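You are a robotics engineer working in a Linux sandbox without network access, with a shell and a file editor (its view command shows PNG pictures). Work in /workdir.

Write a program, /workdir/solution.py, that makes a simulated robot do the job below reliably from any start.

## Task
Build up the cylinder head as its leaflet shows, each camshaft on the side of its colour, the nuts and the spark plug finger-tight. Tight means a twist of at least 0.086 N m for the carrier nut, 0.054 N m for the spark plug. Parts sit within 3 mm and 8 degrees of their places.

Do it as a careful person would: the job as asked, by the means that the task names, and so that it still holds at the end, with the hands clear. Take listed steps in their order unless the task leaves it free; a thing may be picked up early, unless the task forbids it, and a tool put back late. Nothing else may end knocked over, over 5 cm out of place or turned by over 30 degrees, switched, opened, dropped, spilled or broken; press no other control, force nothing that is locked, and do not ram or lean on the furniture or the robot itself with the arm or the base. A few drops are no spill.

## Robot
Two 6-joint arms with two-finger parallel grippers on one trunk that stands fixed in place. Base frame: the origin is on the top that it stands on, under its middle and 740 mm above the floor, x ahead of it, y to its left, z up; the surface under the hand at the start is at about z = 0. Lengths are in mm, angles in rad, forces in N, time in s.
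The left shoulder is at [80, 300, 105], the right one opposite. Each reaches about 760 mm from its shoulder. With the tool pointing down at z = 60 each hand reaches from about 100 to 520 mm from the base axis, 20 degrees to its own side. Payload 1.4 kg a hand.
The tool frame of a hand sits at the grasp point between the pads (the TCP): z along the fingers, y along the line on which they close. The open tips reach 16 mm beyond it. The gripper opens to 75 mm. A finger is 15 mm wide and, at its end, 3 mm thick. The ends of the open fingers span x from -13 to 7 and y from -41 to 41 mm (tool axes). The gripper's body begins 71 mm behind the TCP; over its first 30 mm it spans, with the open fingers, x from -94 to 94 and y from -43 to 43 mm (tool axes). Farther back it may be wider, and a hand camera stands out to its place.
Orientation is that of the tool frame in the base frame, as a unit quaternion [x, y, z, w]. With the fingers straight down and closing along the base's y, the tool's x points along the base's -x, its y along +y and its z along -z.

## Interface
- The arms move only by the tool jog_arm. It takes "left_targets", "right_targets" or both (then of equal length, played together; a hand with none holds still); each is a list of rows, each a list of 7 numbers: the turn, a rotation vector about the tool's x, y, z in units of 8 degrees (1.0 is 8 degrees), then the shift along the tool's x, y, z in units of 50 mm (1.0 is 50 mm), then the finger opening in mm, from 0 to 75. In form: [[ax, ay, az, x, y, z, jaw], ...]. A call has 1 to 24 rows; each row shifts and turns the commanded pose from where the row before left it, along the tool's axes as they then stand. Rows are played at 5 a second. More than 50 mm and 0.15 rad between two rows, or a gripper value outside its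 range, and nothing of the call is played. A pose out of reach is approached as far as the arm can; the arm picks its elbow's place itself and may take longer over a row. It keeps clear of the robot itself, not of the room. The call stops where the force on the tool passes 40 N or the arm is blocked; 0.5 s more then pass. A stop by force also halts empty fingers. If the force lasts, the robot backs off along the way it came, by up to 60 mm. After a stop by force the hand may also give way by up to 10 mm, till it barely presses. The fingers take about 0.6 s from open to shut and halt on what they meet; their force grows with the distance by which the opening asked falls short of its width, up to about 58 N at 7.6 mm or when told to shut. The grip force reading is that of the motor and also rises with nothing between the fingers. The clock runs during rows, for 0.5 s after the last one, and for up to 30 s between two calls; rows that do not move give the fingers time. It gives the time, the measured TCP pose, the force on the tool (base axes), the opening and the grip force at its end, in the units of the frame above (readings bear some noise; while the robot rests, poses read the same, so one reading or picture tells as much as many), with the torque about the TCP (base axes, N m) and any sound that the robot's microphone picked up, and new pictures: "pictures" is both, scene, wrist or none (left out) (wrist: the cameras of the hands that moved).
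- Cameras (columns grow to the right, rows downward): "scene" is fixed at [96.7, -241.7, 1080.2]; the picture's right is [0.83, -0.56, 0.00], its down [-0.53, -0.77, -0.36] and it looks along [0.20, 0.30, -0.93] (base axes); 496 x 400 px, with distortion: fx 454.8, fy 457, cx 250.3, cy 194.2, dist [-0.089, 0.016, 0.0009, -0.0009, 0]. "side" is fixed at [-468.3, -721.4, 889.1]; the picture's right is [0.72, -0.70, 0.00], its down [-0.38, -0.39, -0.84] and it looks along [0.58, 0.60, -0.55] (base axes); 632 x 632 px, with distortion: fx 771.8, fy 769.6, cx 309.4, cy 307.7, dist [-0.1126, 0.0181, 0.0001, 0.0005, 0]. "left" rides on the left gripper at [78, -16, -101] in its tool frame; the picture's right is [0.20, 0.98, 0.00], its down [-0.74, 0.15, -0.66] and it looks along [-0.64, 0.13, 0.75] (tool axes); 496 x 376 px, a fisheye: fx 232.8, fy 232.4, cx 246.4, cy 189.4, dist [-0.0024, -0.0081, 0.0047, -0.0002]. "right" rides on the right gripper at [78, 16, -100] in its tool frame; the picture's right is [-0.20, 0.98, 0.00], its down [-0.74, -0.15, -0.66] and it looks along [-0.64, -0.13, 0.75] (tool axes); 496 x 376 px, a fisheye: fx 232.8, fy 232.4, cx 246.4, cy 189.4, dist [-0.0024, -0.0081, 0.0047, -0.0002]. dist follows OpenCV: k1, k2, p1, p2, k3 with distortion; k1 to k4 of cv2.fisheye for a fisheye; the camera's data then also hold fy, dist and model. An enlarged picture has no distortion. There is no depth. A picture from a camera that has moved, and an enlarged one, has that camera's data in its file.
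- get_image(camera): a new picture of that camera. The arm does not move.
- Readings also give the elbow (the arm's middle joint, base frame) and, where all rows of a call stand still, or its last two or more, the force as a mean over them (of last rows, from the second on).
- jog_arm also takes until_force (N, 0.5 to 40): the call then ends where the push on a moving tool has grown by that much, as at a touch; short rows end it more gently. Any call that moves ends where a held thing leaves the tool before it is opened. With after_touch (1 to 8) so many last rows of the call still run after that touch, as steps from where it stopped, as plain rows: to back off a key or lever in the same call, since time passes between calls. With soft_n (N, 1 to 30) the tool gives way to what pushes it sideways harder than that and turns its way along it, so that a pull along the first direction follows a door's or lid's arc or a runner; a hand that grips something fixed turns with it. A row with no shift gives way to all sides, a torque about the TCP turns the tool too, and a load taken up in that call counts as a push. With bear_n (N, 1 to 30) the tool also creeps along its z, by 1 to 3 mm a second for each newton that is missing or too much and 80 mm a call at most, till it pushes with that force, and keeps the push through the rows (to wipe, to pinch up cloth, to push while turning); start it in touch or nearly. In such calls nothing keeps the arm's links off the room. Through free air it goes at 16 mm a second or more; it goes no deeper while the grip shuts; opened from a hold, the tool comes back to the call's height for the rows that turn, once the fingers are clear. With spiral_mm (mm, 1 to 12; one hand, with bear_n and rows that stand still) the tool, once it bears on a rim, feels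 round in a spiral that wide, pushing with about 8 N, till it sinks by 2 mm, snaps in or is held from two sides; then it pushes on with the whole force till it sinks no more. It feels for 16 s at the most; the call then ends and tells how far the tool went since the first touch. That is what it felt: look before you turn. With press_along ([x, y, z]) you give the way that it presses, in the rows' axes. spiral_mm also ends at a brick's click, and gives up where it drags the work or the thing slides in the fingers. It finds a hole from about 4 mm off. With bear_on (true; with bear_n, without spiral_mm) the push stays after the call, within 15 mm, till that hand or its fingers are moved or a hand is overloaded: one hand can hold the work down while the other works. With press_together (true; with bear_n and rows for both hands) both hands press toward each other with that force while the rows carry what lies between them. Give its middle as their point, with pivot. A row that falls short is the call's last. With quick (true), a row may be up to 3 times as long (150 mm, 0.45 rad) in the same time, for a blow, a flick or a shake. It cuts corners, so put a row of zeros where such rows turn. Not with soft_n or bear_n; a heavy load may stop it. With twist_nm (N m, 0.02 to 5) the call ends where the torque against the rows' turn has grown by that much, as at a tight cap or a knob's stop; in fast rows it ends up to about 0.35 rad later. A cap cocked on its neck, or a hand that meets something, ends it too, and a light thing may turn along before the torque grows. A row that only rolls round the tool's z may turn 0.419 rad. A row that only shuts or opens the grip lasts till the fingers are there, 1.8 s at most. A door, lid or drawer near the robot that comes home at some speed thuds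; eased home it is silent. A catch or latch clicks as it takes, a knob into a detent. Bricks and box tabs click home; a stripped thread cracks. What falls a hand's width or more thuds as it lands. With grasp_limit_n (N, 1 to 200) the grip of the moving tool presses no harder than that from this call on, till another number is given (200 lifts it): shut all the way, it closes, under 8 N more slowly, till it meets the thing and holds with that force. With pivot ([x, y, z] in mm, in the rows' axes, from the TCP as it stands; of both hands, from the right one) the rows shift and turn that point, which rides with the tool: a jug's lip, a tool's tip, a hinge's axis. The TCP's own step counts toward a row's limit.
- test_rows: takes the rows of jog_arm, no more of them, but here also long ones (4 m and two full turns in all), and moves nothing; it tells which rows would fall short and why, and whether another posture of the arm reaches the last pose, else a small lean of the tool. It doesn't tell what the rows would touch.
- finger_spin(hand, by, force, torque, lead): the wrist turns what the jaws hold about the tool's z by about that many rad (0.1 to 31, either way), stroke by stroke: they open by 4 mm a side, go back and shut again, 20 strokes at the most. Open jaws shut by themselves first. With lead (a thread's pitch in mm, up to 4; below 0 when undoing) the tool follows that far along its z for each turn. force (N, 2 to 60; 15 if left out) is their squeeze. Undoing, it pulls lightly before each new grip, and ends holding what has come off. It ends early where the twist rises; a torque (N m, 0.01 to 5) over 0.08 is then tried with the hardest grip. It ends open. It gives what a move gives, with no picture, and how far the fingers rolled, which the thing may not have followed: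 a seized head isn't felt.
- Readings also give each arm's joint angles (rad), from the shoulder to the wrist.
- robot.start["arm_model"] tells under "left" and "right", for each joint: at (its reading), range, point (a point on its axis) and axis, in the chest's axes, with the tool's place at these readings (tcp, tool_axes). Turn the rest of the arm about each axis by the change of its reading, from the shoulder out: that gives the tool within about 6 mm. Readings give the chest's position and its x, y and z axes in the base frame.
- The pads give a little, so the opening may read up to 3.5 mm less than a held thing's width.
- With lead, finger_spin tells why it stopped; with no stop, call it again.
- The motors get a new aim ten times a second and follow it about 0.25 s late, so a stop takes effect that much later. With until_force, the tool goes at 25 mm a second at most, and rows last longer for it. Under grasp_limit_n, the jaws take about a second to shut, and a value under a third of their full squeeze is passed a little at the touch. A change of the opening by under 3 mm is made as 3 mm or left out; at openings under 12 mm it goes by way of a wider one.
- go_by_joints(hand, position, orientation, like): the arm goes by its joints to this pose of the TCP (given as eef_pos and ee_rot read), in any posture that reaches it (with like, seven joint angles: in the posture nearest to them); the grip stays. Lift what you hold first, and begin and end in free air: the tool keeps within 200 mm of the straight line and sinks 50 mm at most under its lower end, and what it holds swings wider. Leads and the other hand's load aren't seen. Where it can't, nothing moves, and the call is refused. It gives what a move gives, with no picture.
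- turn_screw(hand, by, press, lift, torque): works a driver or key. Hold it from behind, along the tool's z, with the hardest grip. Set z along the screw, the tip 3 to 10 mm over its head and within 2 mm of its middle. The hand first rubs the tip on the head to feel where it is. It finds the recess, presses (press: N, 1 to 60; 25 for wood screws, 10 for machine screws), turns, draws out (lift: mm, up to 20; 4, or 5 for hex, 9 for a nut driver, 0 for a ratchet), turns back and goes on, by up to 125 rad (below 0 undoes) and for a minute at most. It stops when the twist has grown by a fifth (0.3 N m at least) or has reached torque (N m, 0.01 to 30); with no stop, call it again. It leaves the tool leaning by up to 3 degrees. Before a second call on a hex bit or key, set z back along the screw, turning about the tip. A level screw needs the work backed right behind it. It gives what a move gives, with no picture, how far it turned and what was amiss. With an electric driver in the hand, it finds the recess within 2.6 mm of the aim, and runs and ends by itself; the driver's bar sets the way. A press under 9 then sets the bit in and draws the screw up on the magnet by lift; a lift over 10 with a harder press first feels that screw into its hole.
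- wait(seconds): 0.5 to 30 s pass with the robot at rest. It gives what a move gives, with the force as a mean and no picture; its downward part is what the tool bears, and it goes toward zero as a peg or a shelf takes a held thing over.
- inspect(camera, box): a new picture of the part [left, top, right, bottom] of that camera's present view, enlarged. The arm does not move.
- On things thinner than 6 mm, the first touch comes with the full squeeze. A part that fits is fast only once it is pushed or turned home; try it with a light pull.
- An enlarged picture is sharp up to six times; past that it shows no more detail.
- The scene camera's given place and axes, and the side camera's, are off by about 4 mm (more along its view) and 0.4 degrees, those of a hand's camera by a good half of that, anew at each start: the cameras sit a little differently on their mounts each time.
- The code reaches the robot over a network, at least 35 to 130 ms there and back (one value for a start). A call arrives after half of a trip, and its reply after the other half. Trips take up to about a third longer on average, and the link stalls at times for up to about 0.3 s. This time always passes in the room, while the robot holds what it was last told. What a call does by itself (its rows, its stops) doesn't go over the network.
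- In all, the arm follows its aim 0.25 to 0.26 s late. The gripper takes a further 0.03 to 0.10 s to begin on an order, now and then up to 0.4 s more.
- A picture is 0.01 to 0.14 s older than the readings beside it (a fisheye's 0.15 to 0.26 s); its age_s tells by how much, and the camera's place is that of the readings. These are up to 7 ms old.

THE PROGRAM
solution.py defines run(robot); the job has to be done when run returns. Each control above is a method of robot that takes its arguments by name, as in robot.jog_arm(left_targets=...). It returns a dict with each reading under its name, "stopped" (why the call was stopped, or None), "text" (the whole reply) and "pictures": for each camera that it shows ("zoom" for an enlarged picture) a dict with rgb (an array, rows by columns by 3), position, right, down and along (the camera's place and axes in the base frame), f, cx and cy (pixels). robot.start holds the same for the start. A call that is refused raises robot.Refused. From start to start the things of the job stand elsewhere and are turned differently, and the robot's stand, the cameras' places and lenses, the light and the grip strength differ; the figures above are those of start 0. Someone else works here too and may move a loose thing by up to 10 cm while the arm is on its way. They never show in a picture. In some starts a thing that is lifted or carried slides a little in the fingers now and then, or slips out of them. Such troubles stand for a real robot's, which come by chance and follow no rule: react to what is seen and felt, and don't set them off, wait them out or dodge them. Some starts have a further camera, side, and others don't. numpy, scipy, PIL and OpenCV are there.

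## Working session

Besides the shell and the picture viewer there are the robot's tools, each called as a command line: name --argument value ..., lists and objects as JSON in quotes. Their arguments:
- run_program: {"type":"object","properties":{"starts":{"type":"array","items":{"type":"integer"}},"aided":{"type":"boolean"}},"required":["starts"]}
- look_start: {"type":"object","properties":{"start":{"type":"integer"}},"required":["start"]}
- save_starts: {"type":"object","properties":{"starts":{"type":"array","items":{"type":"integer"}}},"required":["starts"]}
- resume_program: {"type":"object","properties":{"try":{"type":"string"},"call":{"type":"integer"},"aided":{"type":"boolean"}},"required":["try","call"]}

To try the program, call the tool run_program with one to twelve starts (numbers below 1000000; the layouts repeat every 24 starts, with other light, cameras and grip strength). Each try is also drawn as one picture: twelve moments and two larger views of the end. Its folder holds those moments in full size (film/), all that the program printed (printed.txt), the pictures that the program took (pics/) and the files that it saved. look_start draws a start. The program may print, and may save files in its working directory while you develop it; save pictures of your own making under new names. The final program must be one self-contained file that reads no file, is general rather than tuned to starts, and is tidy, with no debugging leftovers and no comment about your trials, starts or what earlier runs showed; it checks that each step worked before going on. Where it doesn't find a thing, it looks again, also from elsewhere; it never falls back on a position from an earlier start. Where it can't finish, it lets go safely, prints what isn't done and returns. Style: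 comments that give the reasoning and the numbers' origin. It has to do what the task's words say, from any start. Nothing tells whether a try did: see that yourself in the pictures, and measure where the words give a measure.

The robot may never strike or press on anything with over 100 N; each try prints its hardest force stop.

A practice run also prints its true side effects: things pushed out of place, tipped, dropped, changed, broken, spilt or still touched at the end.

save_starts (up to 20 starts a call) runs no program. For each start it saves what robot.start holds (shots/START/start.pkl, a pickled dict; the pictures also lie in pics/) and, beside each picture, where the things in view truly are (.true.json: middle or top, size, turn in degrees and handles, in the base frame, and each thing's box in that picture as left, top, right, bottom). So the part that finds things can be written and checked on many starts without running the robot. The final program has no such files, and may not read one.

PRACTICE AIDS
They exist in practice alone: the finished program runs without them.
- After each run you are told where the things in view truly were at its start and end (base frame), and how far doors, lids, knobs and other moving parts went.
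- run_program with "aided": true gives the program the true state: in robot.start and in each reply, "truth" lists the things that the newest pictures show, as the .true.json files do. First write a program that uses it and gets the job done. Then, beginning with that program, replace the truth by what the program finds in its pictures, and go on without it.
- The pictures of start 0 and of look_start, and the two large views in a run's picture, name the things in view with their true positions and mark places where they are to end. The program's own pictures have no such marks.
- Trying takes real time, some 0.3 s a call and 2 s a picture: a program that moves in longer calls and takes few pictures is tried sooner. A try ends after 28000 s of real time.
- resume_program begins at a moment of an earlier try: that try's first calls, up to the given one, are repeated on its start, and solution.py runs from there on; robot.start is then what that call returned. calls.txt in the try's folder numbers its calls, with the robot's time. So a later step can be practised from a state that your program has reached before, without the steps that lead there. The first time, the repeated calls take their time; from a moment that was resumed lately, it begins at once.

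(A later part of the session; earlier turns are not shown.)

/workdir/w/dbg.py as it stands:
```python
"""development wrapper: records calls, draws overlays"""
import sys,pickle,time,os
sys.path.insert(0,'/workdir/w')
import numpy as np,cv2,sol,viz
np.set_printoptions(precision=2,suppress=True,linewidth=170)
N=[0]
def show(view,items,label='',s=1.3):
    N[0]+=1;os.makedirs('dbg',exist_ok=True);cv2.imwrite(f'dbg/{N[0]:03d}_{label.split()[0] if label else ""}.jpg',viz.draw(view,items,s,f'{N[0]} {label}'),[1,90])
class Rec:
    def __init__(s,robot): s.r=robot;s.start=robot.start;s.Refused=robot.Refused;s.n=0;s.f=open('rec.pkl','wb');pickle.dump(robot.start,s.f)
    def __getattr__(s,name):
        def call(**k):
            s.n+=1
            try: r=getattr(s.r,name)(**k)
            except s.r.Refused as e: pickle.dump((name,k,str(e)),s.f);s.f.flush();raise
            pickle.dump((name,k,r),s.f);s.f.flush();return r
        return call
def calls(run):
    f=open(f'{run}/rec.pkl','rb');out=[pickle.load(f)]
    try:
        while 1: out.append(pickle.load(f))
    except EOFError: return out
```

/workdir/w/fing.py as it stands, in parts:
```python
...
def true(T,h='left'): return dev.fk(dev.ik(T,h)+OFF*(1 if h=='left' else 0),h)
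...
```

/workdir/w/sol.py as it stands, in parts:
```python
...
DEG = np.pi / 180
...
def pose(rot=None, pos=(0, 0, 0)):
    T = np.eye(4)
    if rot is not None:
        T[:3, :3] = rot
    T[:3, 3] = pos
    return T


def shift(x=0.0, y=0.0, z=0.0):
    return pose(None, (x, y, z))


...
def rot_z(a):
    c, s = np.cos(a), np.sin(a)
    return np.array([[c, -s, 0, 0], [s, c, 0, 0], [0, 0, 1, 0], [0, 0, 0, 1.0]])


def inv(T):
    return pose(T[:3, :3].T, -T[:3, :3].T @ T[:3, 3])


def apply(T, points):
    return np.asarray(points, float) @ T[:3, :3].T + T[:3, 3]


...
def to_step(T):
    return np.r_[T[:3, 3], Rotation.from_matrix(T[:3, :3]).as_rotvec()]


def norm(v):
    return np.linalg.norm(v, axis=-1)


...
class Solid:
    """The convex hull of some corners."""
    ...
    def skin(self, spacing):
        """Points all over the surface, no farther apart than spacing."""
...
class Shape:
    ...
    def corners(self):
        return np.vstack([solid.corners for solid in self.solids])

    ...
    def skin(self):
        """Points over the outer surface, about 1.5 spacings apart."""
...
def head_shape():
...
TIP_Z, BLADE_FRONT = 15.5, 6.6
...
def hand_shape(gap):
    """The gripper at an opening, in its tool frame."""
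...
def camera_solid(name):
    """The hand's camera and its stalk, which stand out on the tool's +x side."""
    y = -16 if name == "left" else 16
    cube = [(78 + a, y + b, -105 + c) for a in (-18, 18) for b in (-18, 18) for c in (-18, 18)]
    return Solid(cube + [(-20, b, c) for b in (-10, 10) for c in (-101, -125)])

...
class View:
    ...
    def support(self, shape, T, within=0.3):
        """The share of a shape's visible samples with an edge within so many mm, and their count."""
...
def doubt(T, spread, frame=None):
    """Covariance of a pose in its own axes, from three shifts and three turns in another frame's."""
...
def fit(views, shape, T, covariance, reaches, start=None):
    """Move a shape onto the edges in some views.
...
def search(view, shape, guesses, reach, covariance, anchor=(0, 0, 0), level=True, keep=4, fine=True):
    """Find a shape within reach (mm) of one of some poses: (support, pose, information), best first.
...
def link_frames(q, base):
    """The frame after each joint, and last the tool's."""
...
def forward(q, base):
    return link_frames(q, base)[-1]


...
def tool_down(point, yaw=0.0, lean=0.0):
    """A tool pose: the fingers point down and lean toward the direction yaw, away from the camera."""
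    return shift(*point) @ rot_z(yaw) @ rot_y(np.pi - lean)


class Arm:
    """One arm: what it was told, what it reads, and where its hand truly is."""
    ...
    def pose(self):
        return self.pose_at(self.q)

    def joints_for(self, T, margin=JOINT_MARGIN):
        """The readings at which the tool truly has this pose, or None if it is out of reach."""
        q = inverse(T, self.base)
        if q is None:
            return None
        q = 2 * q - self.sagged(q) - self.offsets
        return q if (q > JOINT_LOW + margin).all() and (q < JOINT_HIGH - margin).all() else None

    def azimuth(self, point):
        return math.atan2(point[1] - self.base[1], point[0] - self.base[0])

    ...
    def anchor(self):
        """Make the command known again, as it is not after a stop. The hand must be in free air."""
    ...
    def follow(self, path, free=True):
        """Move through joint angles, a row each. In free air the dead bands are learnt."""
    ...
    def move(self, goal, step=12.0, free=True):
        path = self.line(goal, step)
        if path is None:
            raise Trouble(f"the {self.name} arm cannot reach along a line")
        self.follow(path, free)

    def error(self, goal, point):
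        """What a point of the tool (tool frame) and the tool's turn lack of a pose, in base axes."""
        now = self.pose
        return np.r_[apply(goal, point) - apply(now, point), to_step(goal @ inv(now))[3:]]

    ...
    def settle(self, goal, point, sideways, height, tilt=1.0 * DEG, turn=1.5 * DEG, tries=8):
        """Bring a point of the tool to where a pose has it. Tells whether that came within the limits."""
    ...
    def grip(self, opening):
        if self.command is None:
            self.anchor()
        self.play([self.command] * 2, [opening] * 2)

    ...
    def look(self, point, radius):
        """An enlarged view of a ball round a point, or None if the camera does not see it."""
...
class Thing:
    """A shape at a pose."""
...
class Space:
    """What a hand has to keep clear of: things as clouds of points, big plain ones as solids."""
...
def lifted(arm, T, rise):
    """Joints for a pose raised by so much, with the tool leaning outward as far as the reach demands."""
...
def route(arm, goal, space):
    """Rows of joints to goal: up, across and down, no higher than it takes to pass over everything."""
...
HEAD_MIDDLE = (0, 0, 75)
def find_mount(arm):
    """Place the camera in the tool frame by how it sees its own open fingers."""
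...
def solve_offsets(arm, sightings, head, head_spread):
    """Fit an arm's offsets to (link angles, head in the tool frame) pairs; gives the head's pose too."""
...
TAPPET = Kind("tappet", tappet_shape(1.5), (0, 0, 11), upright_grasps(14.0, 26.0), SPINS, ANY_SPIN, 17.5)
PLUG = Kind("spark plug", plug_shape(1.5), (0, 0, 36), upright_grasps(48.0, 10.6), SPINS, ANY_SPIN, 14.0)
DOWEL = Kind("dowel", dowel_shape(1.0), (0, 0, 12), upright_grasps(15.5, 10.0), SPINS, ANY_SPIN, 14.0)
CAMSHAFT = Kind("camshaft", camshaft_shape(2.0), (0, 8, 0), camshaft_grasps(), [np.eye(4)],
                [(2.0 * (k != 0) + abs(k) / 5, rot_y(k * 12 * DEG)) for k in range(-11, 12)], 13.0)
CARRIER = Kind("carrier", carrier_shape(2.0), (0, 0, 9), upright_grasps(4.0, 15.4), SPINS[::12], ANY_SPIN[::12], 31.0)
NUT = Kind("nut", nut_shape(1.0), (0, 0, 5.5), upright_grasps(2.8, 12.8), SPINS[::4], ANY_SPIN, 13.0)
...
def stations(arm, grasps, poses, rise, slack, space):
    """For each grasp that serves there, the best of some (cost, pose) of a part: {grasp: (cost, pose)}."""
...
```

```bash
cd /workdir; cat > w/ex.py <<'E'
"""experiment helpers"""
from dbg import *
from sol import *
HEAD=head_shape()
KINDS={k.name:k for k in(TAPPET,PLUG,DOWEL,CAMSHAFT,CARRIER,NUT)}
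def bench(head):
    B=lambda pts:Solid(apply(head,pts))
    return [B([(x,y,z) for y in(-235,215) for x,z in((198,0),(353,270),(360,0))]),B([(x,y,z) for y in(-900,-370) for x,z in((198,0),(353,270),(360,0))]),
      B([(x,y,z) for x in(-160,130) for y in(-900,-312) for z in(0,55)]),B([(x,y,z) for x in(-60,60) for y in(-640,-480) for z in(0,170)])]
def part(k,T):
    t=Thing(k.shape,T);t.kn=k.name;return t
class X:
    def __init__(s,robot,start):
        s.r=Rec(robot);s.L=Arm(s.r,'left');s.head=pickle.load(open('/workdir/w/heads.pkl','rb'))[start];s.head=shift(*s.head[:2,3]);s.h0=s.head;s.things=[];s.sight=[]
    def save(s):
        r=s.r;s.r=s.L.robot=None;pickle.dump((s,r.n,r.start),open(f'state_{r.n}.pkl','wb'));s.r=s.L.robot=r;print('SAVED',r.n)
    @staticmethod
    def load(robot,f):
        s,n,start=pickle.load(open(f,'rb'));s.r=s.L.robot=Rec(robot);s.r.n=n;s.r.start=start;return s
    def space(s,without=()): return Space([Thing(HEAD,s.head)]+[t for t in s.things if t not in without],bench(s.head))
    def go(s,A,T,without=()):
        q=lifted(A,T,0);assert q is not None,('unreach',T[:3,3]);A.follow(route(A,q,s.space(without)))
    def screens(s,A,v):
        if A.held: v.screens.append((A.held[0],v.tool@A.held[1]))
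        v.screens+=[(t.shape,t.pose) for t in s.things if norm(t.pose[:2,3]-s.head[:2,3])<90]
    def see_head(s,A,first=False,point=HEAD_MIDDLE,rad=105,label='head'):
        v=A.look(apply(s.head,point),rad);s.screens(A,v)
        if first:
            gs=[v.tool@rot_z(a*DEG)@inv(v.tool)@s.head for a in(-6,-3,0,3,6)]
            su,T,I=search(v,HEAD,gs,22,lambda T:doubt(T,[8,8,8,.05,.05,.05]),HEAD_MIDDLE,False,6)[0]
        else: su,T,I=search(v,HEAD,[s.head],5,lambda T:doubt(T,[3,3,3,.01,.01,.01]),HEAD_MIDDLE,False,2)[0]
        show(v,[(HEAD,T)],f'{label} {su:.2f}');return v,su,T
    def calibrate(s,A):
        az=A.azimuth(s.head[:3,3]);c=s.head[:3,3]
        for i,(yaw,lean,back,z) in enumerate(((0,.15,60,165),(1.0,.15,50,165),(-1.0,.15,50,165),(0,.6,130,130))):
            p=c-back*np.array([np.cos(az),np.sin(az),0])+[0,0,z];T=tool_down(p,az+yaw,lean)
            q=lifted(A,T,0);A.follow(route(A,q,s.space()))
            if i==0: print('mount',find_mount(A),A.mount[:3,3])
            v,su,T=s.see_head(A,i<2)
            if su>.6: s.sight.append((v.links,inv(v.tool)@T));e=to_step(inv(s.head)@T);s.head=solve_offsets(A,s.sight,s.h0,[6,6,.01])
        print('cal',round(su,2),e[:3],e[3:]/DEG,A.offsets*1e3,s.head[:2,3])
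    def plan(s,A,th,seat,only=None):
        k=KINDS[th.kn];gs=k.grasps if only is None else [k.grasps[i] for i in only]
        a=stations(A,gs,[(0,th.pose@T) for T in k.turns],40,6,s.space())
        b=stations(A,list(a),[(c,s.head@seat@T) for c,T in k.seatings],k.entry+8,3,s.space([th]))
        g=min(b,key=lambda g:a[g][0]+b[g][0]+g.cost);th.pose=a[g][1];print('PLAN',k.name,k.grasps.index(g),round(a[g][0],1),round(b[g][0],1));return g,inv(s.head)@b[g][1]
    def pick(s,A,th,g,up=40,turns=(0,)):
        k=KINDS[th.kn];A.jaw=g.width+12;T=th.pose@g.pose;s.go(A,shift(z=up)@T)
        v=A.look(apply(th.pose,k.middle),k.radius+16);round_=len(k.turns)==24
        su,P,I=search(v,th.shape,[th.pose@rot_z(a) for a in turns],10,lambda T:doubt(T,[5,5,.7,.003,.003,1e-3 if round_ else .2]),k.middle)[0];show(v,[(th.shape,P)],f'pick {su:.2f}')
        e=to_step(inv(th.pose)@P);print('part',round(su,2),e[:3],e[3:]/DEG,end=' ');th.pose=P;T=th.pose@g.pose;tip=(0,0,TIP_Z)
        h=min(up,k.shape.corners[:,2].max()-(g.pose@[0,0,TIP_Z,1])[2]+7)
        A.move(shift(z=h)@T);A.settle(shift(z=h)@T,tip,1.2,4);A.move(shift(z=1)@T,6);A.settle(T,tip,1.2,.9,1.5*DEG,2.5*DEG);e=A.error(T,tip)
        A.grip(0);print('grasp',e[:3],A.gap,A.reply[A.name+'_grip_force']);A.held=(th.shape,inv(A.pose)@th.pose);s.things.remove(th)
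        A.move(shift(z=up)@A.pose,8);s.inhand(A,k)
    def inhand(s,A,k):
        sh,H=A.held;v=A.look(apply(A.pose@H,k.middle),k.radius+4);F=v.tool@shift(z=10);round_=len(k.turns)==24
        if k is not CAMSHAFT:H=shift(y=-apply(H,k.middle)[1])@H
        su,P,I=search(v,sh,[v.tool@H],3,lambda T:doubt(T,[2,.2 if k is not CAMSHAFT else 1,2,.005,.06,.02 if k in(CAMSHAFT,CARRIER) else .005],F)+np.diag([0,0,0,0,.01*(k is CAMSHAFT),.01*(k is NUT)]),k.middle,False)[0];show(v,[(sh,P)],f'inhand {su:.2f}')
        N=inv(v.tool)@P;e=to_step(inv(shift(z=10))@N@inv(H)@shift(z=10));print('inhand',round(su,2),e[:3],e[3:]/DEG,'sd',np.sqrt(np.diag(np.linalg.inv(I+np.eye(6)*1e-2)))[:3]);A.held=(sh,N)
    def aim(s,A,k,seat,above,off=(0,0),rad=60,tol=.3):
        sh,H=A.held;p=H[:3,3];head=s.head
        goal=lambda h,z,t=0:h@shift(off[0],off[1],z)@seat@rot_z(t)@inv(H)
        s.go(A,goal(head,above+22));v,su,head=s.see_head(A);print('head',round(su,2),to_step(inv(s.head)@head)[:3],end=' ');A.move(goal(head,above+2),6)
        for j in range(3):
            n=s.r.n;ok=A.settle(goal(head,above),p,tol,1.0,1.*DEG,2*DEG if k not in(CAMSHAFT,CARRIER) else .35*DEG);v=A.look(apply(head@seat,(0,0,above-8)),max(rad,k.radius+10));s.screens(A,v)
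            head,_=fit([v],HEAD,head,doubt(head,[1,1,1,.003,.003,.003],v.tool),[1.2,.8,.5,.3]);e=A.error(goal(head,above),p);su=v.support(HEAD,head)[0];v.screens=v.screens[:1];show(v,[(HEAD,head),(sh,v.tool@H)],f'aim {su:.2f}')
            print('aim',ok,s.r.n-n,e[:3],e[3:]/DEG)
            if norm(e[:2])<tol*1.5: break
        return lambda z,t=0:goal(head,z,t)
    def state(s,A,G,l=''):
        e=A.error(G,A.held[1][:3,3] if A.held else (0,0,15));print(l,-e[:3].round(1),(e[3:]/DEG).round(1),'F',A.reply[A.name+'_ft_force'],'lag',((A.command-A.q)*1e3).round() if A.command is not None else None,[l for l in A.reply['text'].split('\n') if 'sound' in l or 'hear' in l] or '')
    def put(s,A,th,seat,**kw):
        k=KINDS[th.kn];g,S=s.plan(A,th,seat);s.pick(A,th,g);goal=s.aim(A,k,S,k.entry+2,**kw)
        for z in list(np.arange(k.entry-1.5,.5,-3.5))+[0,-1]:
            A.move(goal(z),6,False);s.state(A,goal(0),f' z{z}')
        A.grip(g.width+6);A.held=None;A.move(shift(z=k.entry+5)@A.pose,8);th.pose=s.head@S
        v=A.look(apply(th.pose,k.middle),k.radius+20);show(v,[(th.shape,th.pose)],'after');s.things.append(th);s.save()
E
cat > solution.py <<'E'
import sys; sys.path.insert(0,'/workdir/w')
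from ex import *
def run(robot):
    x=X(robot,9);A=x.L
    x.things=[part(TAPPET,shift(*p)) for p in((313,243),(536,183),(128,242),(515,336))]+[part(DOWEL,shift(*p)) for p in((236,129),(515,24))]
    x.things+=[part(CAMSHAFT,shift(a,277,34)) for a in(452,368)]+[part(CARRIER,shift(318,-116)@rot_z(43*DEG)),part(CARRIER,shift(267,226)@rot_z(86*DEG))]
    x.things+=[part(NUT,shift(a,b)@rot_z(c*DEG)) for a,b,c in((269,-24,0),(522,-8,1),(157,78,109),(547,-192,139))]+[part(PLUG,shift(426,-123,11))]
    x.all=T=list(x.things);x.calibrate(A);x.save()
    for th,(a,b),off in zip(T[:4],((1,-1),(1,1),(-1,-1),(-1,1)),((0,0),(1.5,0),(0,2.5),(0,0))): x.put(A,th,shift(a*38,b*19,62),off=off,tol=.5)
    x.put(A,T[4],shift(0,-52,84));x.put(A,T[5],shift(0,52,84),off=(1,0))
E
python3 - <<'E'
import json
for t in json.load(open('/workdir/shots/9/pics/000_side.true.json'))['things']:
    if 'carrier' in t['name']: print(t)
E
```

```text
{'name': 'cam carrier', 'centre': [318.0, -116.0, 9.0], 'size': [18.0, 139.0, 18.0], 'yaw': 133.0, 'tilt': 0, 'foot_top_z': [0.0, 18.0], 'box': [275, 389, 288, 407]}
{'name': 'cam carrier', 'centre': [267.0, 226.0, 9.0], 'size': [18.0, 139.0, 18.0], 'yaw': 176.0, 'tilt': 0, 'foot_top_z': [0.0, 18.0], 'box': [285, 216, 330, 275]}
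{'name': 'carrier nut', 'centre': [269.0, -24.0, 6.0], 'size': [16.0, 16.0, 11.0], 'yaw': 0.0, 'tilt': 0, 'foot_top_z': [0.0, 11.0], 'box': [236, 346, 247, 357]}
{'name': 'carrier nut', 'centre': [522.0, -8.0, 6.0], 'size': [16.0, 16.0, 11.0], 'yaw': 1.0, 'tilt': 0, 'foot_top_z': [0.0, 11.0], 'box': [395, 396, 406, 409]}
{'name': 'carrier nut', 'centre': [157.0, 78.0, 6.0], 'size': [16.0, 16.0, 11.0], 'yaw': 109.0, 'tilt': 0, 'foot_top_z': [0.0, 11.0], 'box': [207, 278, 217, 289]}
{'name': 'carrier nut', 'centre': [547.0, -192.0, 6.0], 'size': [16.0, 16.0, 11.0], 'yaw': 139.0, 'tilt': 0, 'foot_top_z': [0.0, 11.0], 'box': [364, 514, 376, 528]}
```

run_program --starts '[9]'

```text
start 9: the program crashed; ended at 254 s after 149 calls; force stops 1, the hardest at 41 N; side effects: none; picture: runs/013_start9/film.png
truly, at the start (base frame, mm): blue inlet camshaft middle [452.0, 285.0, 34.0], turned -90.0 degrees; red exhaust camshaft middle [368.0, 285.0, 34.0], turned -90.0 degrees; bucket tappet middle [313.0, 243.0, 11.0], turned -104.0 degrees; bucket tappet middle [536.0, 183.0, 11.0], turned 98.0 degrees; bucket tappet middle [128.0, 242.0, 11.0], turned 97.0 degrees; bucket tappet middle [515.0, 336.0, 11.0], turned 86.0 degrees; dowel pin middle [236.0, 129.0, 12.0], turned -93.0 degrees; cam carrier middle [318.0, -116.0, 9.0], turned 133.0 degrees; dowel pin middle [515.0, 24.0, 12.0], turned 154.0 degrees; cam carrier middle [267.0, 226.0, 9.0], turned 176.0 degrees; carrier nut middle [269.0, -24.0, 6.0], turned 0.0 degrees; carrier nut middle [522.0, -8.0, 6.0], turned 1.0 degrees; carrier nut middle [157.0, 78.0, 6.0], turned 109.0 degrees; carrier nut middle [547.0, -192.0, 6.0], turned 139.0 degrees; spark plug middle [426.0, -123.0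, 48.0], turned -101.0 degrees; large golden gear middle [377.0, -285.0, 19.0], turned -90.0 degrees
truly, at the end (base frame, mm): blue inlet camshaft middle [452.0, 285.0, 34.0], turned -90.0 degrees; red exhaust camshaft middle [368.0, 285.0, 34.0], turned -90.0 degrees; bucket tappet middle [403.0, 61.0, 73.0], turned -103.0 degrees; bucket tappet middle [404.0, 99.0, 73.0], turned 38.0 degrees; bucket tappet middle [128.0, 242.0, 11.0], turned 97.0 degrees; bucket tappet middle [515.0, 336.0, 11.0], turned 86.0 degrees; dowel pin middle [236.0, 129.0, 12.0], turned -93.0 degrees; cam carrier middle [318.0, -116.0, 9.0], turned 133.0 degrees; dowel pin middle [515.0, 24.0, 12.0], turned 154.0 degrees; cam carrier middle [267.0, 226.0, 9.0], turned 176.0 degrees; carrier nut middle [269.0, -24.0, 6.0], turned 0.0 degrees; carrier nut middle [522.0, -8.0, 6.0], turned 1.0 degrees; carrier nut middle [157.0, 78.0, 6.0], turned 109.0 degrees; carrier nut middle [547.0, -192.0, 6.0], turned 139.0 degrees; spark plug middle [426.0, -123.0, 48.0], turned -101.0 degrees; large golden gear middle [377.0, -285.0, 19.0], turned -90.0 degrees
0.7, -1.8] lag [-287.  402. -678.  208.   54.  362.] 
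 z9.0 [-87.8  57.9 -54.7] [ -3.9 -11.6  -4.3] F [-1.4, 0.7, -1.6] lag [-288.  401. -671.  205.   54.  364.] 
 z5.5 [-89.8  59.5 -59.4] [ -4.1 -11.9  -4.4] F [-1.6, 1.2, -2.2] lag [-289.  399. -673.  204.   54.  364.] 
 z2.0 [-89.5  59.8 -63.4] [ -4.1 -11.9  -4.5] F [-0.7, 0.1, -1.4] lag [-291.  394. -670.  204.   54.  364.] 
 z0 [-87.6  58.8 -63.9] [ -3.7 -11.3  -4.6] F [-1.9, 0.2, -1.2] lag [-292.  400. -668.  208.   54.  364.] 
 z-1 [-87.9  58.3 -65.4] [ -3.7 -11.5  -4.4] F [-1.4, -0.4, -1.9] lag [-292.  395. -665.  208.   52.  362.] 
SAVED 132
PLAN tappet 2 1.2 4.4
part 0.28 [-17.56   1.94  -0.14] [-0.01 -0.01 -0.  ] Traceback (most recent call last):
  File "<frozen runpy>", line 203, in _run_module_as_main
  File "<frozen runpy>", line 88, in _run_code
  File "solution.py", line 9, in run
    for th,(a,b),off in zip(T[:4],((1,-1),(1,1),(-1,-1),(-1,1)),((0,0),(1.5,0),(0,2.5),(0,0))): x.put(A,th,shift(a*38,b*19,62),off=off,tol=.5)
                                                                                                ~~~~~^^^^^^^^^^^^^^^^^^^^^^^^^^^^^^^^^^^^^^^^^
  File "/workdir/w/ex.py", line 74, in put
    k=KINDS[th.kn];g,S=s.plan(A,th,seat);s.pick(A,th,g);goal=s.aim(A,k,S,k.entry+2,**kw)
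                                         ~~~~~~^^^^^^^^
  File "/workdir/w/ex.py", line 53, in pick
    A.move(shift(z=h)@T);A.settle(shift(z=h)@T,tip,1.2,4);A.move(shift(z=1)@T,6);A.settle(T,tip,1.2,.9,1.5*DEG,2.5*DEG);e=A.error(T,tip)
                                                                                 ~~~~~~~~^^^^^^^^^^^^^^^^^^^^^^^^^^^^^^
  File "/workdir/w/sol.py", line 832, in settle
    self.follow([self.q + self.correction(goal, point, limits)])
    ~~~~~~~~~~~^^^^^^^^^^^^^^^^^^^^^^^^^^^^^^^^^^^^^^^^^^^^^^^^^
  File "/workdir/w/sol.py", line 776, in follow
    self.play(commands + commands[-1:] * 2 + [path[-1] + self.centre + HOLD * self.way * self.width])
    ~~~~~~~~~^^^^^^^^^^^^^^^^^^^^^^^^^^^^^^^^^^^^^^^^^^^^^^^^^^^^^^^^^^^^^^^^^^^^^^^^^^^^^^^^^^^^^^^^
  File "/workdir/w/sol.py", line 758, in play
    raise Trouble(f"the {self.name} arm was stopped: {self.reply['stopped']}")
sol.Trouble: the left arm was stopped: stopped in row 5 (left hand): the force on the tool passed its limit at 41 N (the readings are from after the stop); the commanded pose is now the measured one
```

```bash
cd /workdir; head -32 runs/013_start9/printed.txt | cut -c1-170; cd w; python3 - <<'E'
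from dbg import *
from sol import *
c=calls('../runs/013_start9')
for i,(n,k,r) in enumerate(c[1:],1):
    if 68<i<112 and n!='inspect':
        print(i,n,len(k.get('left_targets',[])),r['left_eef_pos'],r['left_joint angles'],[l for l in r['text'].split('\n') if 'short' in l or 'reach' in l or 'itself' in l])
E
```

```text
mount True [ 76.37 -16.01 -98.65]
cal 0.9 [ 0.25 -1.3   1.45] [-0.16 -0.2   0.08] [ -2.98  -7.85   8.1   -0.91 -21.2  -68.01] [366.04  80.09]
SAVED 10
PLAN tappet 2 1.3 3.7
part 0.92 [-0.24 -0.37 -0.87] [ 0.09 -0.03  0.  ] grasp [0.   0.51 0.09] 25.0 57.2
inhand 0.94 [-0.29  0.36  1.08] [-0.04 -1.11  0.01] sd [0.24 0.07 0.16]
head 0.9 [ 0.56 -0.24  0.14] aim True 4 [ 0.03 -0.24 -0.8 ] [-0.22  0.32 -1.07]
 z16.0 [ 0.2 -1.  16.8] [-0.1  0.4  0.2] F [-1.8, 1.2, -0.6] lag [ 9. 14.  5. -6. 15.  7.] 
 z12.5 [ 0.6 -1.2 14.1] [ 0.  -0.   0.2] F [0.5, 0.2, 0.2] lag [  5.   8.  18. -17.   9.  -7.] 
 z9.0 [1.6 0.6 8.7] [-0.2  0.1 -0.1] F [2.1, -1.6, 0.6] lag [  3.  -9.  10. -10.  -7.  -7.] 
 z5.5 [ 0.9 -0.6  5. ] [-0.   0.1  0.1] F [3.0, -1.9, 2.2] lag [-5. -8.  7. -7. 11. -7.] 
 z2.0 [ 0.9 -0.5  2.5] [0.  0.2 0.1] F [4.6, -2.2, 2.0] lag [-5. -5.  8. -8. 11. -7.] 
 z0 [ 1.  -0.6  0.5] [0.  0.1 0.1] F [2.4, -2.0, 0.2] lag [ -6.  -7.  10. -10.  11.  -7.] 
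 z-1 [ 1.  -0.3  0.1] [0.  0.2 0. ] F [3.7, -2.7, 1.8] lag [ -6.  -5.  10. -10.  11.  -7.] 
SAVED 36
PLAN tappet 1 1.3 4.1
part 0.91 [-0.02  1.38 -0.21] [ 0.09  0.02 -0.  ] grasp [-0.02  0.87 -0.02] 24.6 57.7
inhand 0.87 [-0.94  0.27  1.  ] [-0.17 -0.83  0.04] sd [0.2  0.08 0.18]
head 0.88 [-0.43  0.03 -0.3 ] aim True 4 [0.64 0.44 0.2 ] [-0.05 -0.46 -0.23]
aim True 2 [-0.14  0.24  0.24] [-0.14 -0.24  0.82]
 z16.0 [-0.8  0.  13.5] [-0.2 -0.4  0.3] F [5.1, -2.8, 1.6] lag [ -5. -24.   6. -10. -17.  -9.] 
 z12.5 [-0.5 -0.4 11.8] [ 0.  -0.   0.2] F [3.8, -2.4, 1.8] lag [  7. -16.   2.  -5. -17.  -6.] 
 z9.0 [-0.6 -0.4 11.4] [ 0.2 -0.1 -0.3] F [0.7, -2.4, 4.2] lag [  6.   5.  16. -17. -19.   1.] 
 z5.5 [-0.8 -0.7  7.6] [ 0.2 -0.1 -0.3] F [1.9, -1.7, 1.6] lag [  7.   5.  14. -16. -19.  14.] 
 z2.0 [-1.  -1.4  1.6] [ 0.2 -0.1 -0.2] F [0.0, 0.3, -0.6] lag [  9.   5.   5.  -6. -19.  14.] 
 z0 [-0.8 -0.9  1.8] [ 0.2 -0.1 -0.1] F [0.8, -2.6, 2.0] lag [  7.   5.  12. -14. -19.  12.] 
 z-1 [-0.9 -0.6 -0.8] [ 0.1 -0.2 -0.1] F [0.3, -1.8, 1.6] lag [  7.   5.   7. -10. -19.  12.] 
SAVED 67
PLAN tappet 2 1.5 4.0
part 0.09 [14.74 -8.52  0.02] [0. 0. 0.] grasp [ -2.51  -3.93 -80.99] 0.0 44.6
inhand 0.0 [ 0.31  3.02 -0.21] [-0.   -0.02  0.  ] sd [9.96 9.99 9.96]
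head 0.16 [1.34 3.66 0.76] aim False 9 [ 80.04 -84.24  57.09] [ -0.68  -7.07 -23.8 ]
70 jog_arm 11 [126.9, 239.7, 115.8] [0.843, -0.979, 0.0, 2.379, 1.328, 1.688, 0.225] ["left hand out of reach, approached as far as the arm can: row 5 (row 5: the arm would meet the robot's body; short by 16.0 mm and 0.052 rad)"]
71 jog_arm 4 [127.1, 239.4, 115.8] [0.843, -0.979, 0.0, 2.381, 1.326, 1.688, 0.225] ["left hand out of reach, approached as far as the arm can: row 1 (row 1: the arm would meet the robot's body; short by 8.0 mm and 0.052 rad)"]
72 jog_arm 4 [129.3, 232.5, 114.5] [0.867, -0.997, 0.0, 2.395, 1.29, 1.691, 0.248] []
73 jog_arm 4 [129.4, 232.6, 114.5] [0.869, -0.997, 0.0, 2.396, 1.29, 1.695, 0.255] ["left hand out of reach, approached as far as the arm can: row 1 (row 1: the arm would meet the robot's body; short by 4.0 mm and 0.035 rad)"]
74 jog_arm 4 [129.4, 232.6, 114.5] [0.869, -0.997, 0.0, 2.396, 1.29, 1.695, 0.255] ["left hand out of reach, approached as far as the arm can: row 1 (row 1: the arm would meet the robot's body; short by 4.0 mm and 0.035 rad)"]
75 jog_arm 4 [129.4, 232.6, 114.5] [0.869, -0.997, 0.0, 2.396, 1.29, 1.695, 0.255] ["left hand out of reach, approached as far as the arm can: row 1 (row 1: the arm would meet the robot's body; short by 5.0 mm and 0.035 rad)"]
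76 jog_arm 4 [129.4, 232.6, 114.5] [0.869, -0.997, 0.0, 2.396, 1.29, 1.695, 0.255] ["left hand out of reach, approached as far as the arm can: row 1 (row 1: the arm would meet the robot's body; short by 5.0 mm and 0.035 rad)"]
77 jog_arm 4 [129.4, 232.6, 114.4] [0.869, -0.997, 0.0, 2.396, 1.29, 1.695, 0.255] ["left hand out of reach, approached as far as the arm can: row 1 (row 1: the arm would meet the robot's body; short by 5.0 mm and 0.035 rad)"]
78 jog_arm 4 [129.4, 232.6, 114.4] [0.869, -0.997, 0.0, 2.396, 1.29, 1.695, 0.255] ["left hand out of reach, approached as far as the arm can: row 1 (row 1: the arm would meet the robot's body; short by 5.0 mm and 0.035 rad)"]
79 jog_arm 19 [131.4, 231.9, 111.3] [0.853, -0.939, 0.0, 2.393, 1.285, 1.689, 0.248] ["left hand out of reach, approached as far as the arm can: row 14 (row 14: the arm would meet the robot's body; short by 6.0 mm and 0.0 rad)"]
80 jog_arm 4 [131.7, 231.4, 111.3] [0.853, -0.939, 0.0, 2.393, 1.283, 1.688, 0.248] ["left hand out of reach, approached as far as the arm can: row 1 (row 1: the arm would meet the robot's body; short by 7.0 mm and 0.07 rad)"]
81 jog_arm 4 [131.7, 231.4, 111.3] [0.853, -0.939, 0.0, 2.393, 1.283, 1.688, 0.248] ["left hand out of reach, approached as far as the arm can: row 1 (row 1: the arm would meet the robot's body; short by 6.0 mm and 0.052 rad)"]
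82 jog_arm 4 [131.7, 231.5, 111.2] [0.853, -0.939, 0.0, 2.395, 1.283, 1.688, 0.248] ["left hand out of reach, approached as far as the arm can: row 1 (row 1: the arm would meet the robot's body; short by 5.0 mm and 0.035 rad)"]
83 jog_arm 4 [131.7, 231.5, 111.1] [0.853, -0.939, 0.0, 2.395, 1.283, 1.688, 0.248] ["left hand out of reach, approached as far as the arm can: row 1 (row 1: the arm would meet the robot's body; short by 5.0 mm and 0.035 rad)"]
84 jog_arm 4 [131.7, 231.5, 111.0] [0.853, -0.939, 0.0, 2.395, 1.283, 1.688, 0.246] ["left hand out of reach, approached as far as the arm can: row 1 (row 1: the arm would meet the robot's body; short by 4.0 mm and 0.035 rad)"]
85 jog_arm 4 [131.7, 231.5, 111.0] [0.853, -0.939, 0.0, 2.395, 1.281, 1.688, 0.246] ["left hand out of reach, approached as far as the arm can: row 1 (row 1: the arm would meet the robot's body; short by 4.0 mm and 0.035 rad)"]
86 jog_arm 4 [131.6, 231.5, 110.9] [0.852, -0.939, 0.0, 2.395, 1.281, 1.688, 0.246] ["left hand out of reach, approached as far as the arm can: row 1 (row 1: the arm would meet the robot's body; short by 5.0 mm and 0.035 rad)"]
87 jog_arm 4 [131.6, 231.5, 110.8] [0.852, -0.939, 0.0, 2.395, 1.281, 1.688, 0.246] ["left hand out of reach, approached as far as the arm can: row 1 (row 1: the arm would meet the robot's body; short by 4.0 mm and 0.035 rad)"]
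88 jog_arm 2 [131.6, 231.5, 110.8] [0.852, -0.939, 0.0, 2.395, 1.281, 1.688, 0.248] []
89 jog_arm 12 [134.6, 215.8, 196.2] [0.92, -0.73, 0.0, 1.986, 1.491, 1.7, 0.304] ['left hand out of reach, approached as far as the arm can: row 3 (row 3: joint 4 at its end (1 is at the shoulder); short by 5.0 mm and 0.0 rad)']
91 jog_arm 24 [133.6, 216.1, 204.6] [0.935, -0.723, 0.0, 1.948, 1.515, 1.71, 0.319] ['left hand out of reach, approached as far as the arm can: row 1 (row 1: joint 4 at its end (1 is at the shoulder); short by 24.0 mm and 0.052 rad)']
93 jog_arm 24 [133.3, 213.6, 204.6] [0.956, -0.712, 0.0, 1.946, 1.515, 1.721, 0.349] ['left hand out of reach, approached as far as the arm can: row 1 (row 1: joint 4 at its end (1 is at the shoulder); short by 29.0 mm and 0.122 rad)']
94 jog_arm 24 [256.1, 216.0, 181.2] [0.284, -0.288, 0.0, 1.836, 1.389, 1.21, -0.934] []
95 jog_arm 5 [262.5, 213.7, 181.5] [0.279, -0.265, 0.0, 1.82, 1.389, 1.197, -0.979] []
96 jog_arm 6 [240.6, 127.1, 160.8] [0.627, -0.281, 0.0, 1.941, 1.122, 1.204, -0.672] []
97 jog_arm 5 [283.0, 189.3, 150.5] [0.314, -0.248, 0.0, 1.95, 1.171, 1.138, -0.986] []
98 jog_arm 5 [250.1, 151.6, 151.9] [0.496, -0.253, 0.0, 1.946, 1.189, 1.136, -0.848] []
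99 jog_arm 4 [262.1, 162.4, 142.8] [0.44, -0.213, 0.0, 1.946, 1.189, 1.136, -0.908] []
100 jog_arm 4 [258.4, 152.5, 146.3] [0.482, -0.209, 0.0, 1.932, 1.189, 1.136, -0.899] []
101 jog_arm 4 [262.0, 154.6, 142.6] [0.469, -0.194, 0.0, 1.932, 1.189, 1.136, -0.923] []
102 jog_arm 4 [260.9, 152.4, 140.2] [0.48, -0.182, 0.0, 1.932, 1.189, 1.134, -0.923] []
103 jog_arm 4 [260.8, 151.1, 138.0] [0.483, -0.171, 0.0, 1.93, 1.19, 1.133, -0.929] []
105 jog_arm 4 [263.0, 147.7, 138.6] [0.49, -0.157, 0.0, 1.916, 1.19, 1.129, -0.941] []
106 jog_arm 4 [264.4, 146.0, 137.0] [0.492, -0.145, 0.0, 1.913, 1.19, 1.124, -0.962] []
107 jog_arm 4 [265.4, 142.2, 137.5] [0.497, -0.136, 0.0, 1.906, 1.19, 1.114, -0.984] []
108 jog_arm 4 [266.6, 138.8, 136.1] [0.52, -0.11, 0.0, 1.883, 1.203, 1.133, -0.991] []
109 jog_arm 4 [266.8, 140.3, 136.3] [0.517, -0.106, 0.0, 1.878, 1.215, 1.133, -1.025] []
110 jog_arm 4 [266.2, 139.6, 134.7] [0.522, -0.091, 0.0, 1.869, 1.223, 1.133, -1.031] []
111 jog_arm 4 [265.0, 135.8, 135.6] [0.536, -0.086, 0.0, 1.861, 1.229, 1.131, -1.038] []
```

```bash
cd /workdir; cat > solution.py <<'E'
import sys; sys.path.insert(0,'/workdir/w')
from ex import *
def run(robot):
    A=Arm(robot,'left');A.anchor();here=forward(A.command,A.base);rng=np.random.default_rng(0);out=[]
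    print(robot.start['arm_model'].keys())
    while len(out)<900:
        if len(out)<700: r=rng.uniform(40,230);az=rng.uniform(-1.7,1.7);p=A.base*[1,1,0]+[r*np.cos(az),r*np.sin(az),rng.uniform(15,200)]
        else: p=np.array([rng.uniform(30,200),rng.uniform(-130,130),rng.uniform(15,200)]);az=A.azimuth(p)
        T=tool_down(p,az+rng.uniform(-2,2),rng.uniform(-.5,.7));q=A.joints_for(T)
        if q is None: continue
        st=to_step(inv(here)@forward(q,A.base))
        r=robot.test_rows(left_targets=[[*(st[3:]/(8*DEG)).tolist(),*(st[:3]/50).tolist(),40]]);out.append((q,r['text']))
        if len(out)<6: print(r['text'][:400])
    pickle.dump(out,open('self.pkl','wb'))
E
```

```text
(no output)
```

run_program --starts '[9]'

```text
start 9: the program ran to its end; ended at 63 s after 901 calls; force stops 0; side effects: none; picture: runs/014_start9/film.png
truly, at the start (base frame, mm): blue inlet camshaft middle [452.0, 285.0, 34.0], turned -90.0 degrees; red exhaust camshaft middle [368.0, 285.0, 34.0], turned -90.0 degrees; bucket tappet middle [313.0, 243.0, 11.0], turned -104.0 degrees; bucket tappet middle [536.0, 183.0, 11.0], turned 98.0 degrees; bucket tappet middle [128.0, 242.0, 11.0], turned 97.0 degrees; bucket tappet middle [515.0, 336.0, 11.0], turned 86.0 degrees; dowel pin middle [236.0, 129.0, 12.0], turned -93.0 degrees; cam carrier middle [318.0, -116.0, 9.0], turned 133.0 degrees; dowel pin middle [515.0, 24.0, 12.0], turned 154.0 degrees; cam carrier middle [267.0, 226.0, 9.0], turned 176.0 degrees; carrier nut middle [269.0, -24.0, 6.0], turned 0.0 degrees; carrier nut middle [522.0, -8.0, 6.0], turned 1.0 degrees; carrier nut middle [157.0, 78.0, 6.0], turned 109.0 degrees; carrier nut middle [547.0, -192.0, 6.0], turned 139.0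 degrees; spark plug middle [426.0, -123.0, 48.0], turned -101.0 degrees; large golden gear middle [377.0, -285.0, 19.0], turned -90.0 degrees
truly, at the end (base frame, mm): blue inlet camshaft middle [452.0, 285.0, 34.0], turned -90.0 degrees; red exhaust camshaft middle [368.0, 285.0, 34.0], turned -90.0 degrees; bucket tappet middle [313.0, 243.0, 11.0], turned -104.0 degrees; bucket tappet middle [536.0, 183.0, 11.0], turned 98.0 degrees; bucket tappet middle [128.0, 242.0, 11.0], turned 97.0 degrees; bucket tappet middle [515.0, 336.0, 11.0], turned 86.0 degrees; dowel pin middle [236.0, 129.0, 12.0], turned -93.0 degrees; cam carrier middle [318.0, -116.0, 9.0], turned 133.0 degrees; dowel pin middle [515.0, 24.0, 12.0], turned 154.0 degrees; cam carrier middle [267.0, 226.0, 9.0], turned 176.0 degrees; carrier nut middle [269.0, -24.0, 6.0], turned 0.0 degrees; carrier nut middle [522.0, -8.0, 6.0], turned 1.0 degrees; carrier nut middle [157.0, 78.0, 6.0], turned 109.0 degrees; carrier nut middle [547.0, -192.0, 6.0], turned 139.0 degrees; spark plug middle [426.0, -123.0, 48.0], turned -101.0 degrees; large golden gear middle [377.0, -285.0, 19.0], turned -90.0 degrees
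dict_keys(['left', 'right'])
every row is in reach
every row is in reach
every row is in reach
every row is in reach
left hand would fall short: row 1 (row 1: joint 6 at its end (1 is at the shoulder); short by 154.0 mm and 1.292 rad; another posture of the arm reaches the last pose)
```

```bash
cd /workdir/w; cat > t.py <<'E'
from dbg import *
from sol import *
import re,collections
d=pickle.load(open('../runs/014_start9/self.pkl','rb'));base=np.array([60,300,105.])
print(collections.Counter(re.sub(r'[\d.]+ (mm|rad)','',t)[:110] for q,t in d))
def seg(p,a,b):
    t=np.clip((p-a)@(b-a)/((b-a)@(b-a)),0,1);return norm(p-a-t[:,None]*(b-a))
pts=np.vstack([s.skin(10) for s in hand_shape(40).solids]);cam=np.array([[78,-16,-101.]])
rows=[]
for i,(q,t) in enumerate(d):
    ok='every row' in t;body='body' in t
    if not(ok or body): continue
    F=link_frames(q,base);T=F[-1];sh=F[1][:3,3];el=F[2][:3,3];wr=F[3][:3,3]
    f=lambda P:[seg(P,base*[1,1,0],base).min(),seg(P,sh,el).min(),seg(P,np.array([0,0,0.]),np.array([0,0,400.])).min()]
    m=re.search(r'short by ([\d.]+) mm',t)
    rows.append([i,body,float(m[1]) if m else 0,*f(apply(T,pts)),*f(apply(T,cam)),q[2]])
R=np.array(rows);np.save('selfR.npy',R)
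ok=R[R[:,1]==0];bad=R[R[:,1]==1];print(len(ok),len(bad))
print('ok mins',ok[:,3:].min(0));print(np.sort(ok[:,3:],0)[:8])
print(bad[bad[:,2]<14].round(0)[:60])
E
python3 t.py
```

```text
Counter({'every row is in reach': 597, "left hand would fall short: row 1 (row 1: the arm would meet the robot's body; short by  and ; no clear postur": 270, "left hand would fall short: row 1 (row 1: the arm would meet the robot's body; short by  and ; another posture": 14, 'left hand would fall short: row 1 (row 1: joint 6 at its end (1 is at the shoulder); short by  and ; another p': 9, 'left hand would fall short: row 1 (row 1: joint 6 at its end (1 is at the shoulder); short by  and ; no clear ': 7, 'left hand would fall short: row 1 (row 1: joint 4 at its end (1 is at the shoulder); short by  and ; no clear ': 2, 'left hand would fall short: row 1 (row 1: joint 4 at its end (1 is at the shoulder); short by  and ; another p': 1})
597 284
ok mins [48.71 45.51  0.53 79.08 52.29 11.27  0.86]
[[48.71 45.51  0.53 79.08 52.29 11.27  0.86]
 [67.92 48.64  0.7  79.26 54.44 14.52  0.89]
 [68.66 53.49  1.21 80.78 54.86 33.65  1.03]
 [75.35 55.61  1.24 82.88 56.64 40.82  1.12]
 [75.36 55.99  1.26 83.54 57.17 48.14  1.14]
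 [75.68 58.09  2.11 83.99 59.79 49.83  1.18]
 [77.05 59.21  7.64 84.98 61.36 49.91  1.19]
 [77.1  59.8   8.6  85.23 61.82 52.79  1.22]]
[[ 58.   1.   9.  91.  79. 289.  90.  55. 332.   2.]
 [ 71.   1.   3. 172. 152.  29. 153. 135. 203.   2.]
 [122.   1.   6.  84.  65. 386. 125. 110. 424.   2.]
 [146.   1.   7.  71.  54. 225. 123.  72. 339.   2.]
 [149.   1.  11.  61.  48. 202. 136.  78. 229.   2.]
 [150.   1.  12.  52.  46. 357. 107.  46. 341.   2.]
 [180.   1.   9.  90.  72. 392. 132. 117. 424.   2.]
 [183.   1.  10.  66.  46. 243. 139. 134. 294.   3.]
 [214.   1.   5.  84.  65. 132.  79.  66. 313.   2.]
 [263.   1.   5. 102.  85. 300.  82.  64. 349.   2.]
 [297.   1.   9.  74.  58. 242. 179. 158. 200.   2.]
 [349.   1.  12.  95.  99. 391.  83.  54. 363.   2.]
 [410.   1.   5.  94.  76. 396. 114. 102. 363.   3.]
 [427.   1.  10.  59.  41. 302.  83.  76. 380.   3.]
 [446.   1.  11.  52.  38. 223. 115.  58. 258.   2.]
 [458.   1.  11. 104.  84. 141. 141. 124. 174.   2.]
 [483.   1.  10.  73.  54. 253. 141. 129. 203.   3.]
 [522.   1.   4. 165. 143.   8. 186. 152. 188.   2.]
 [548.   1.   7.  91.  76. 245.  66.  54. 274.   3.]
 [568.   1.   9.  71.  53. 295. 113. 103. 404.   2.]
 [686.   1.   8.  57.  40. 308. 121.  58. 284.   2.]
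 [690.   1.   7. 185. 166.   8. 163. 109. 179.   2.]
 [743.   1.   7. 246. 212.   4. 290. 265.  28.   2.]
 [744.   1.  12. 281. 199.  27. 237. 205. 125.   2.]
 [822.   1.  13. 228. 195.  35. 235. 207.  77.   2.]
 [833.   1.  11. 191. 153.  40. 147. 128. 161.   3.]
 [889.   1.   4. 259. 204.   0. 298. 242. 168.   2.]]
```

```bash
cd /workdir/w; cat > t.py <<'E'
from dbg import *
from sol import *
from scipy.optimize import minimize
d=pickle.load(open('../runs/014_start9/self.pkl','rb'));base=np.array([60,300,105.])
sh=hand_shape(40);pts=sh.skin[::25];pts=np.vstack([sh.corners,pts]);print(len(pts))
cam=camera_solid('left').corners[:8]*1;cam=(cam-cam.mean(0))*.9+cam.mean(0);P=np.vstack([pts,cam])
W=[];L1=[];L2=[];y=[]
for q,t in d:
    ok='every row' in t;body='body' in t and 'no clear' in t
    if not(ok or body): continue
    F=link_frames(q,base);w=apply(F[-1],P);W.append(w);L1.append(apply(inv(F[0]),w));L2.append(apply(inv(F[1]),w));y.append(1 if ok else -1)
W,L1,L2,y=map(np.array,(W,L1,L2,y))
def box(p,lo,hi):
    e=np.maximum(np.array(lo)-p,p-np.array(hi));return (norm(np.maximum(e,0))+np.minimum(e.max(-1),0)).min(1)
def parts(x):
    r0,h0,b,c,d_,e,t,w,rm,sl=x
    rad=norm(W[...,:2]-base[:2])
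    return np.array([np.maximum(rad-r0,W[...,2]-h0).min(1),box(L1,(-50,-c,d_),(b,c,e)),box(L2,(-t,-w,0),(t,w,264)),(norm(W[...,:2]+W[...,2:]*[sl/100,0])-rm).min(1)])
def loss(x):
    s=parts(x).min(0);return np.log1p(np.exp(-y*s/3)).sum()
x=np.array([55,70,60,50,-50,40,35,40,45,20.])
for k in range(2):x=minimize(loss,x,method='Powell',options=dict(maxfev=500)).x
s=parts(x).min(0);print(x,loss(x));print('ok',np.sort(s[y>0])[:12]);print('bad',np.sort(s[y<0])[::-1][:12],parts(x)[:,y<0].argmin(0)[np.argsort(-s[y<0])[:12]]);print(np.bincount(parts(x)[:,y<0].argmin(0)))
E
python3 t.py; python3 - <<'E'
import json,glob
import numpy as np
for s in range(24):
    seen={}
    for f in glob.glob(f'/workdir/shots/{s}/pics/*.true.json'):
        for t in json.load(open(f))['things']: seen[(t['name'],tuple(t['centre']))]=t
    print(s,[(k[0][-7:],int(c[0]),int(c[1]),int(r)) for k,t in seen.items() for c in [t['centre']] for r in [np.hypot(c[0]-60,c[1]-300)] if r<150 or (r>640 and c[1]>-250)])
E
```

```text
947
[-10.39  70.    86.48  26.18 -64.41   5.31  28.35  45.51  64.17  40.66] 188.11677019857478
ok [-32.75 -26.   -25.06 -23.29 -23.03 -11.71 -10.83  -9.87  -9.76  -7.79  -7.75  -6.16]
bad [30.24 23.61 16.78 15.69 15.05 14.66 12.87 11.32 11.1   9.64  9.31  7.72] [1 1 1 1 3 2 2 3 1 3 1 1]
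[  0 151  70  49]
0 [('carrier', 637, -156, 735)]
1 [('wel pin', 503, -171, 646), ('carrier', 578, -214, 729), ('ier nut', 175, 250, 125)]
2 [('carrier', 161, 372, 124), ('ier nut', 189, 236, 144)]
3 [(' tappet', 203, 308, 143)]
4 [(' tappet', 162, 277, 104), ('ier nut', 537, -213, 700)]
5 [('amshaft', 180, 300, 120), ('wel pin', 151, 203, 133)]
6 []
7 [('wel pin', 560, -204, 709)]
8 [(' tappet', 129, 415, 134)]
9 [(' tappet', 128, 242, 89), ('ier nut', 547, -192, 692)]
10 []
11 [(' tappet', 157, 254, 107), ('ier nut', 511, -193, 668)]
12 [(' tappet', 132, 329, 77)]
13 []
14 [('carrier', 462, -210, 649)]
15 []
16 []
17 [('wel pin', 201, 347, 148)]
18 [('carrier', 150, 291, 90)]
19 [(' tappet', 143, 234, 106), ('wel pin', 596, -104, 671)]
20 []
21 [('wel pin', 602, -164, 713), ('ier nut', 536, -243, 722), ('rk plug', 502, -192, 661)]
22 [(' tappet', 197, 317, 138), ('ier nut', 130, 194, 127)]
23 []
```

```bash
cd /workdir/w; cat > t.py <<'E'
from dbg import *
from sol import *
d=pickle.load(open('../runs/014_start9/self.pkl','rb'));base=np.array([60,300,105.])
def seg(p,a,b):
    t=np.clip((p-a)@(b-a)/((b-a)@(b-a)),0,1);return norm(p-a-t[:,None]*(b-a))
sets={'tip':[(0,0,10)],'blade':[(-45,s*30,-25) for s in(-1,1)],'bar':[(-90,s*40,-70) for s in(-1,1)],'front':[(5,s*40,-70) for s in(-1,1)],'cam':[(78,-16,-105)],'motor':[(-44,0,-130),(-44,0,-166)]}
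R=[]
for q,t in d:
    ok='every row' in t;body='body' in t and 'no clear' in t
    if not(ok or body): continue
    F=link_frames(q,base);T=F[-1];sh=F[1][:3,3];el=F[2][:3,3]
    R.append([ok]+[f for k,P in sets.items() for w in[apply(T,P)] for f in(seg(w,base*[1,1,0],base).min(),seg(w,sh,el).min(),seg(w,np.zeros(3),np.array([-40,0,200.])).min())]+[q[2],q[3],q[4],q[5]])
R=np.array(R);ok=R[:,0]>0;X=R[:,1:19];names=[k+'-'+b for k in sets for b in('base','upper','mast')]
th=np.sort(X[ok],0)[1];print(dict(zip(names,th.round())))
s=(X-th).min(1);print('bad',np.histogram(s[~ok],[-200,0,5,10,15,20,30,40,60,300])[0]);print('ok ',np.histogram(s[ok],[-200,0,5,10,15,20,30,40,60,300])[0])
for i in np.where(~ok&(s>15))[0]: print(names[(X[i]-th).argmin()],s[i].round(),R[i,19:])
E
python3 t.py
```

```text
{'tip-base': np.float64(89.0), 'tip-upper': np.float64(77.0), 'tip-mast': np.float64(70.0), 'blade-base': np.float64(100.0), 'blade-upper': np.float64(80.0), 'blade-mast': np.float64(56.0), 'bar-base': np.float64(116.0), 'bar-upper': np.float64(98.0), 'bar-mast': np.float64(51.0), 'front-base': np.float64(77.0), 'front-upper': np.float64(58.0), 'front-mast': np.float64(49.0), 'cam-base': np.float64(83.0), 'cam-upper': np.float64(56.0), 'cam-mast': np.float64(49.0), 'motor-base': np.float64(150.0), 'motor-upper': np.float64(130.0), 'motor-mast': np.float64(92.0)}
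bad [237  11   7   6   4   3   2   0   0]
ok  [ 10  26  25  25  22  68  77 114 230]
front-base 31.0 [ 2.45  1.07  0.29 -0.73]
front-base 19.0 [ 2.47  1.13 -0.17  0.91]
front-base 24.0 [ 2.5   1.    0.07 -0.57]
front-upper 34.0 [ 2.41  1.09  0.13 -0.65]
bar-base 26.0 [2.4  1.25 0.54 1.83]
tip-base 23.0 [ 2.32  1.18  0.12 -0.27]
motor-upper 19.0 [ 2.59  0.87 -0.38  1.26]
blade-mast 17.0 [2.26 0.36 0.4  0.64]
blade-mast 17.0 [ 2.51  0.4  -0.07 -0.09]
```

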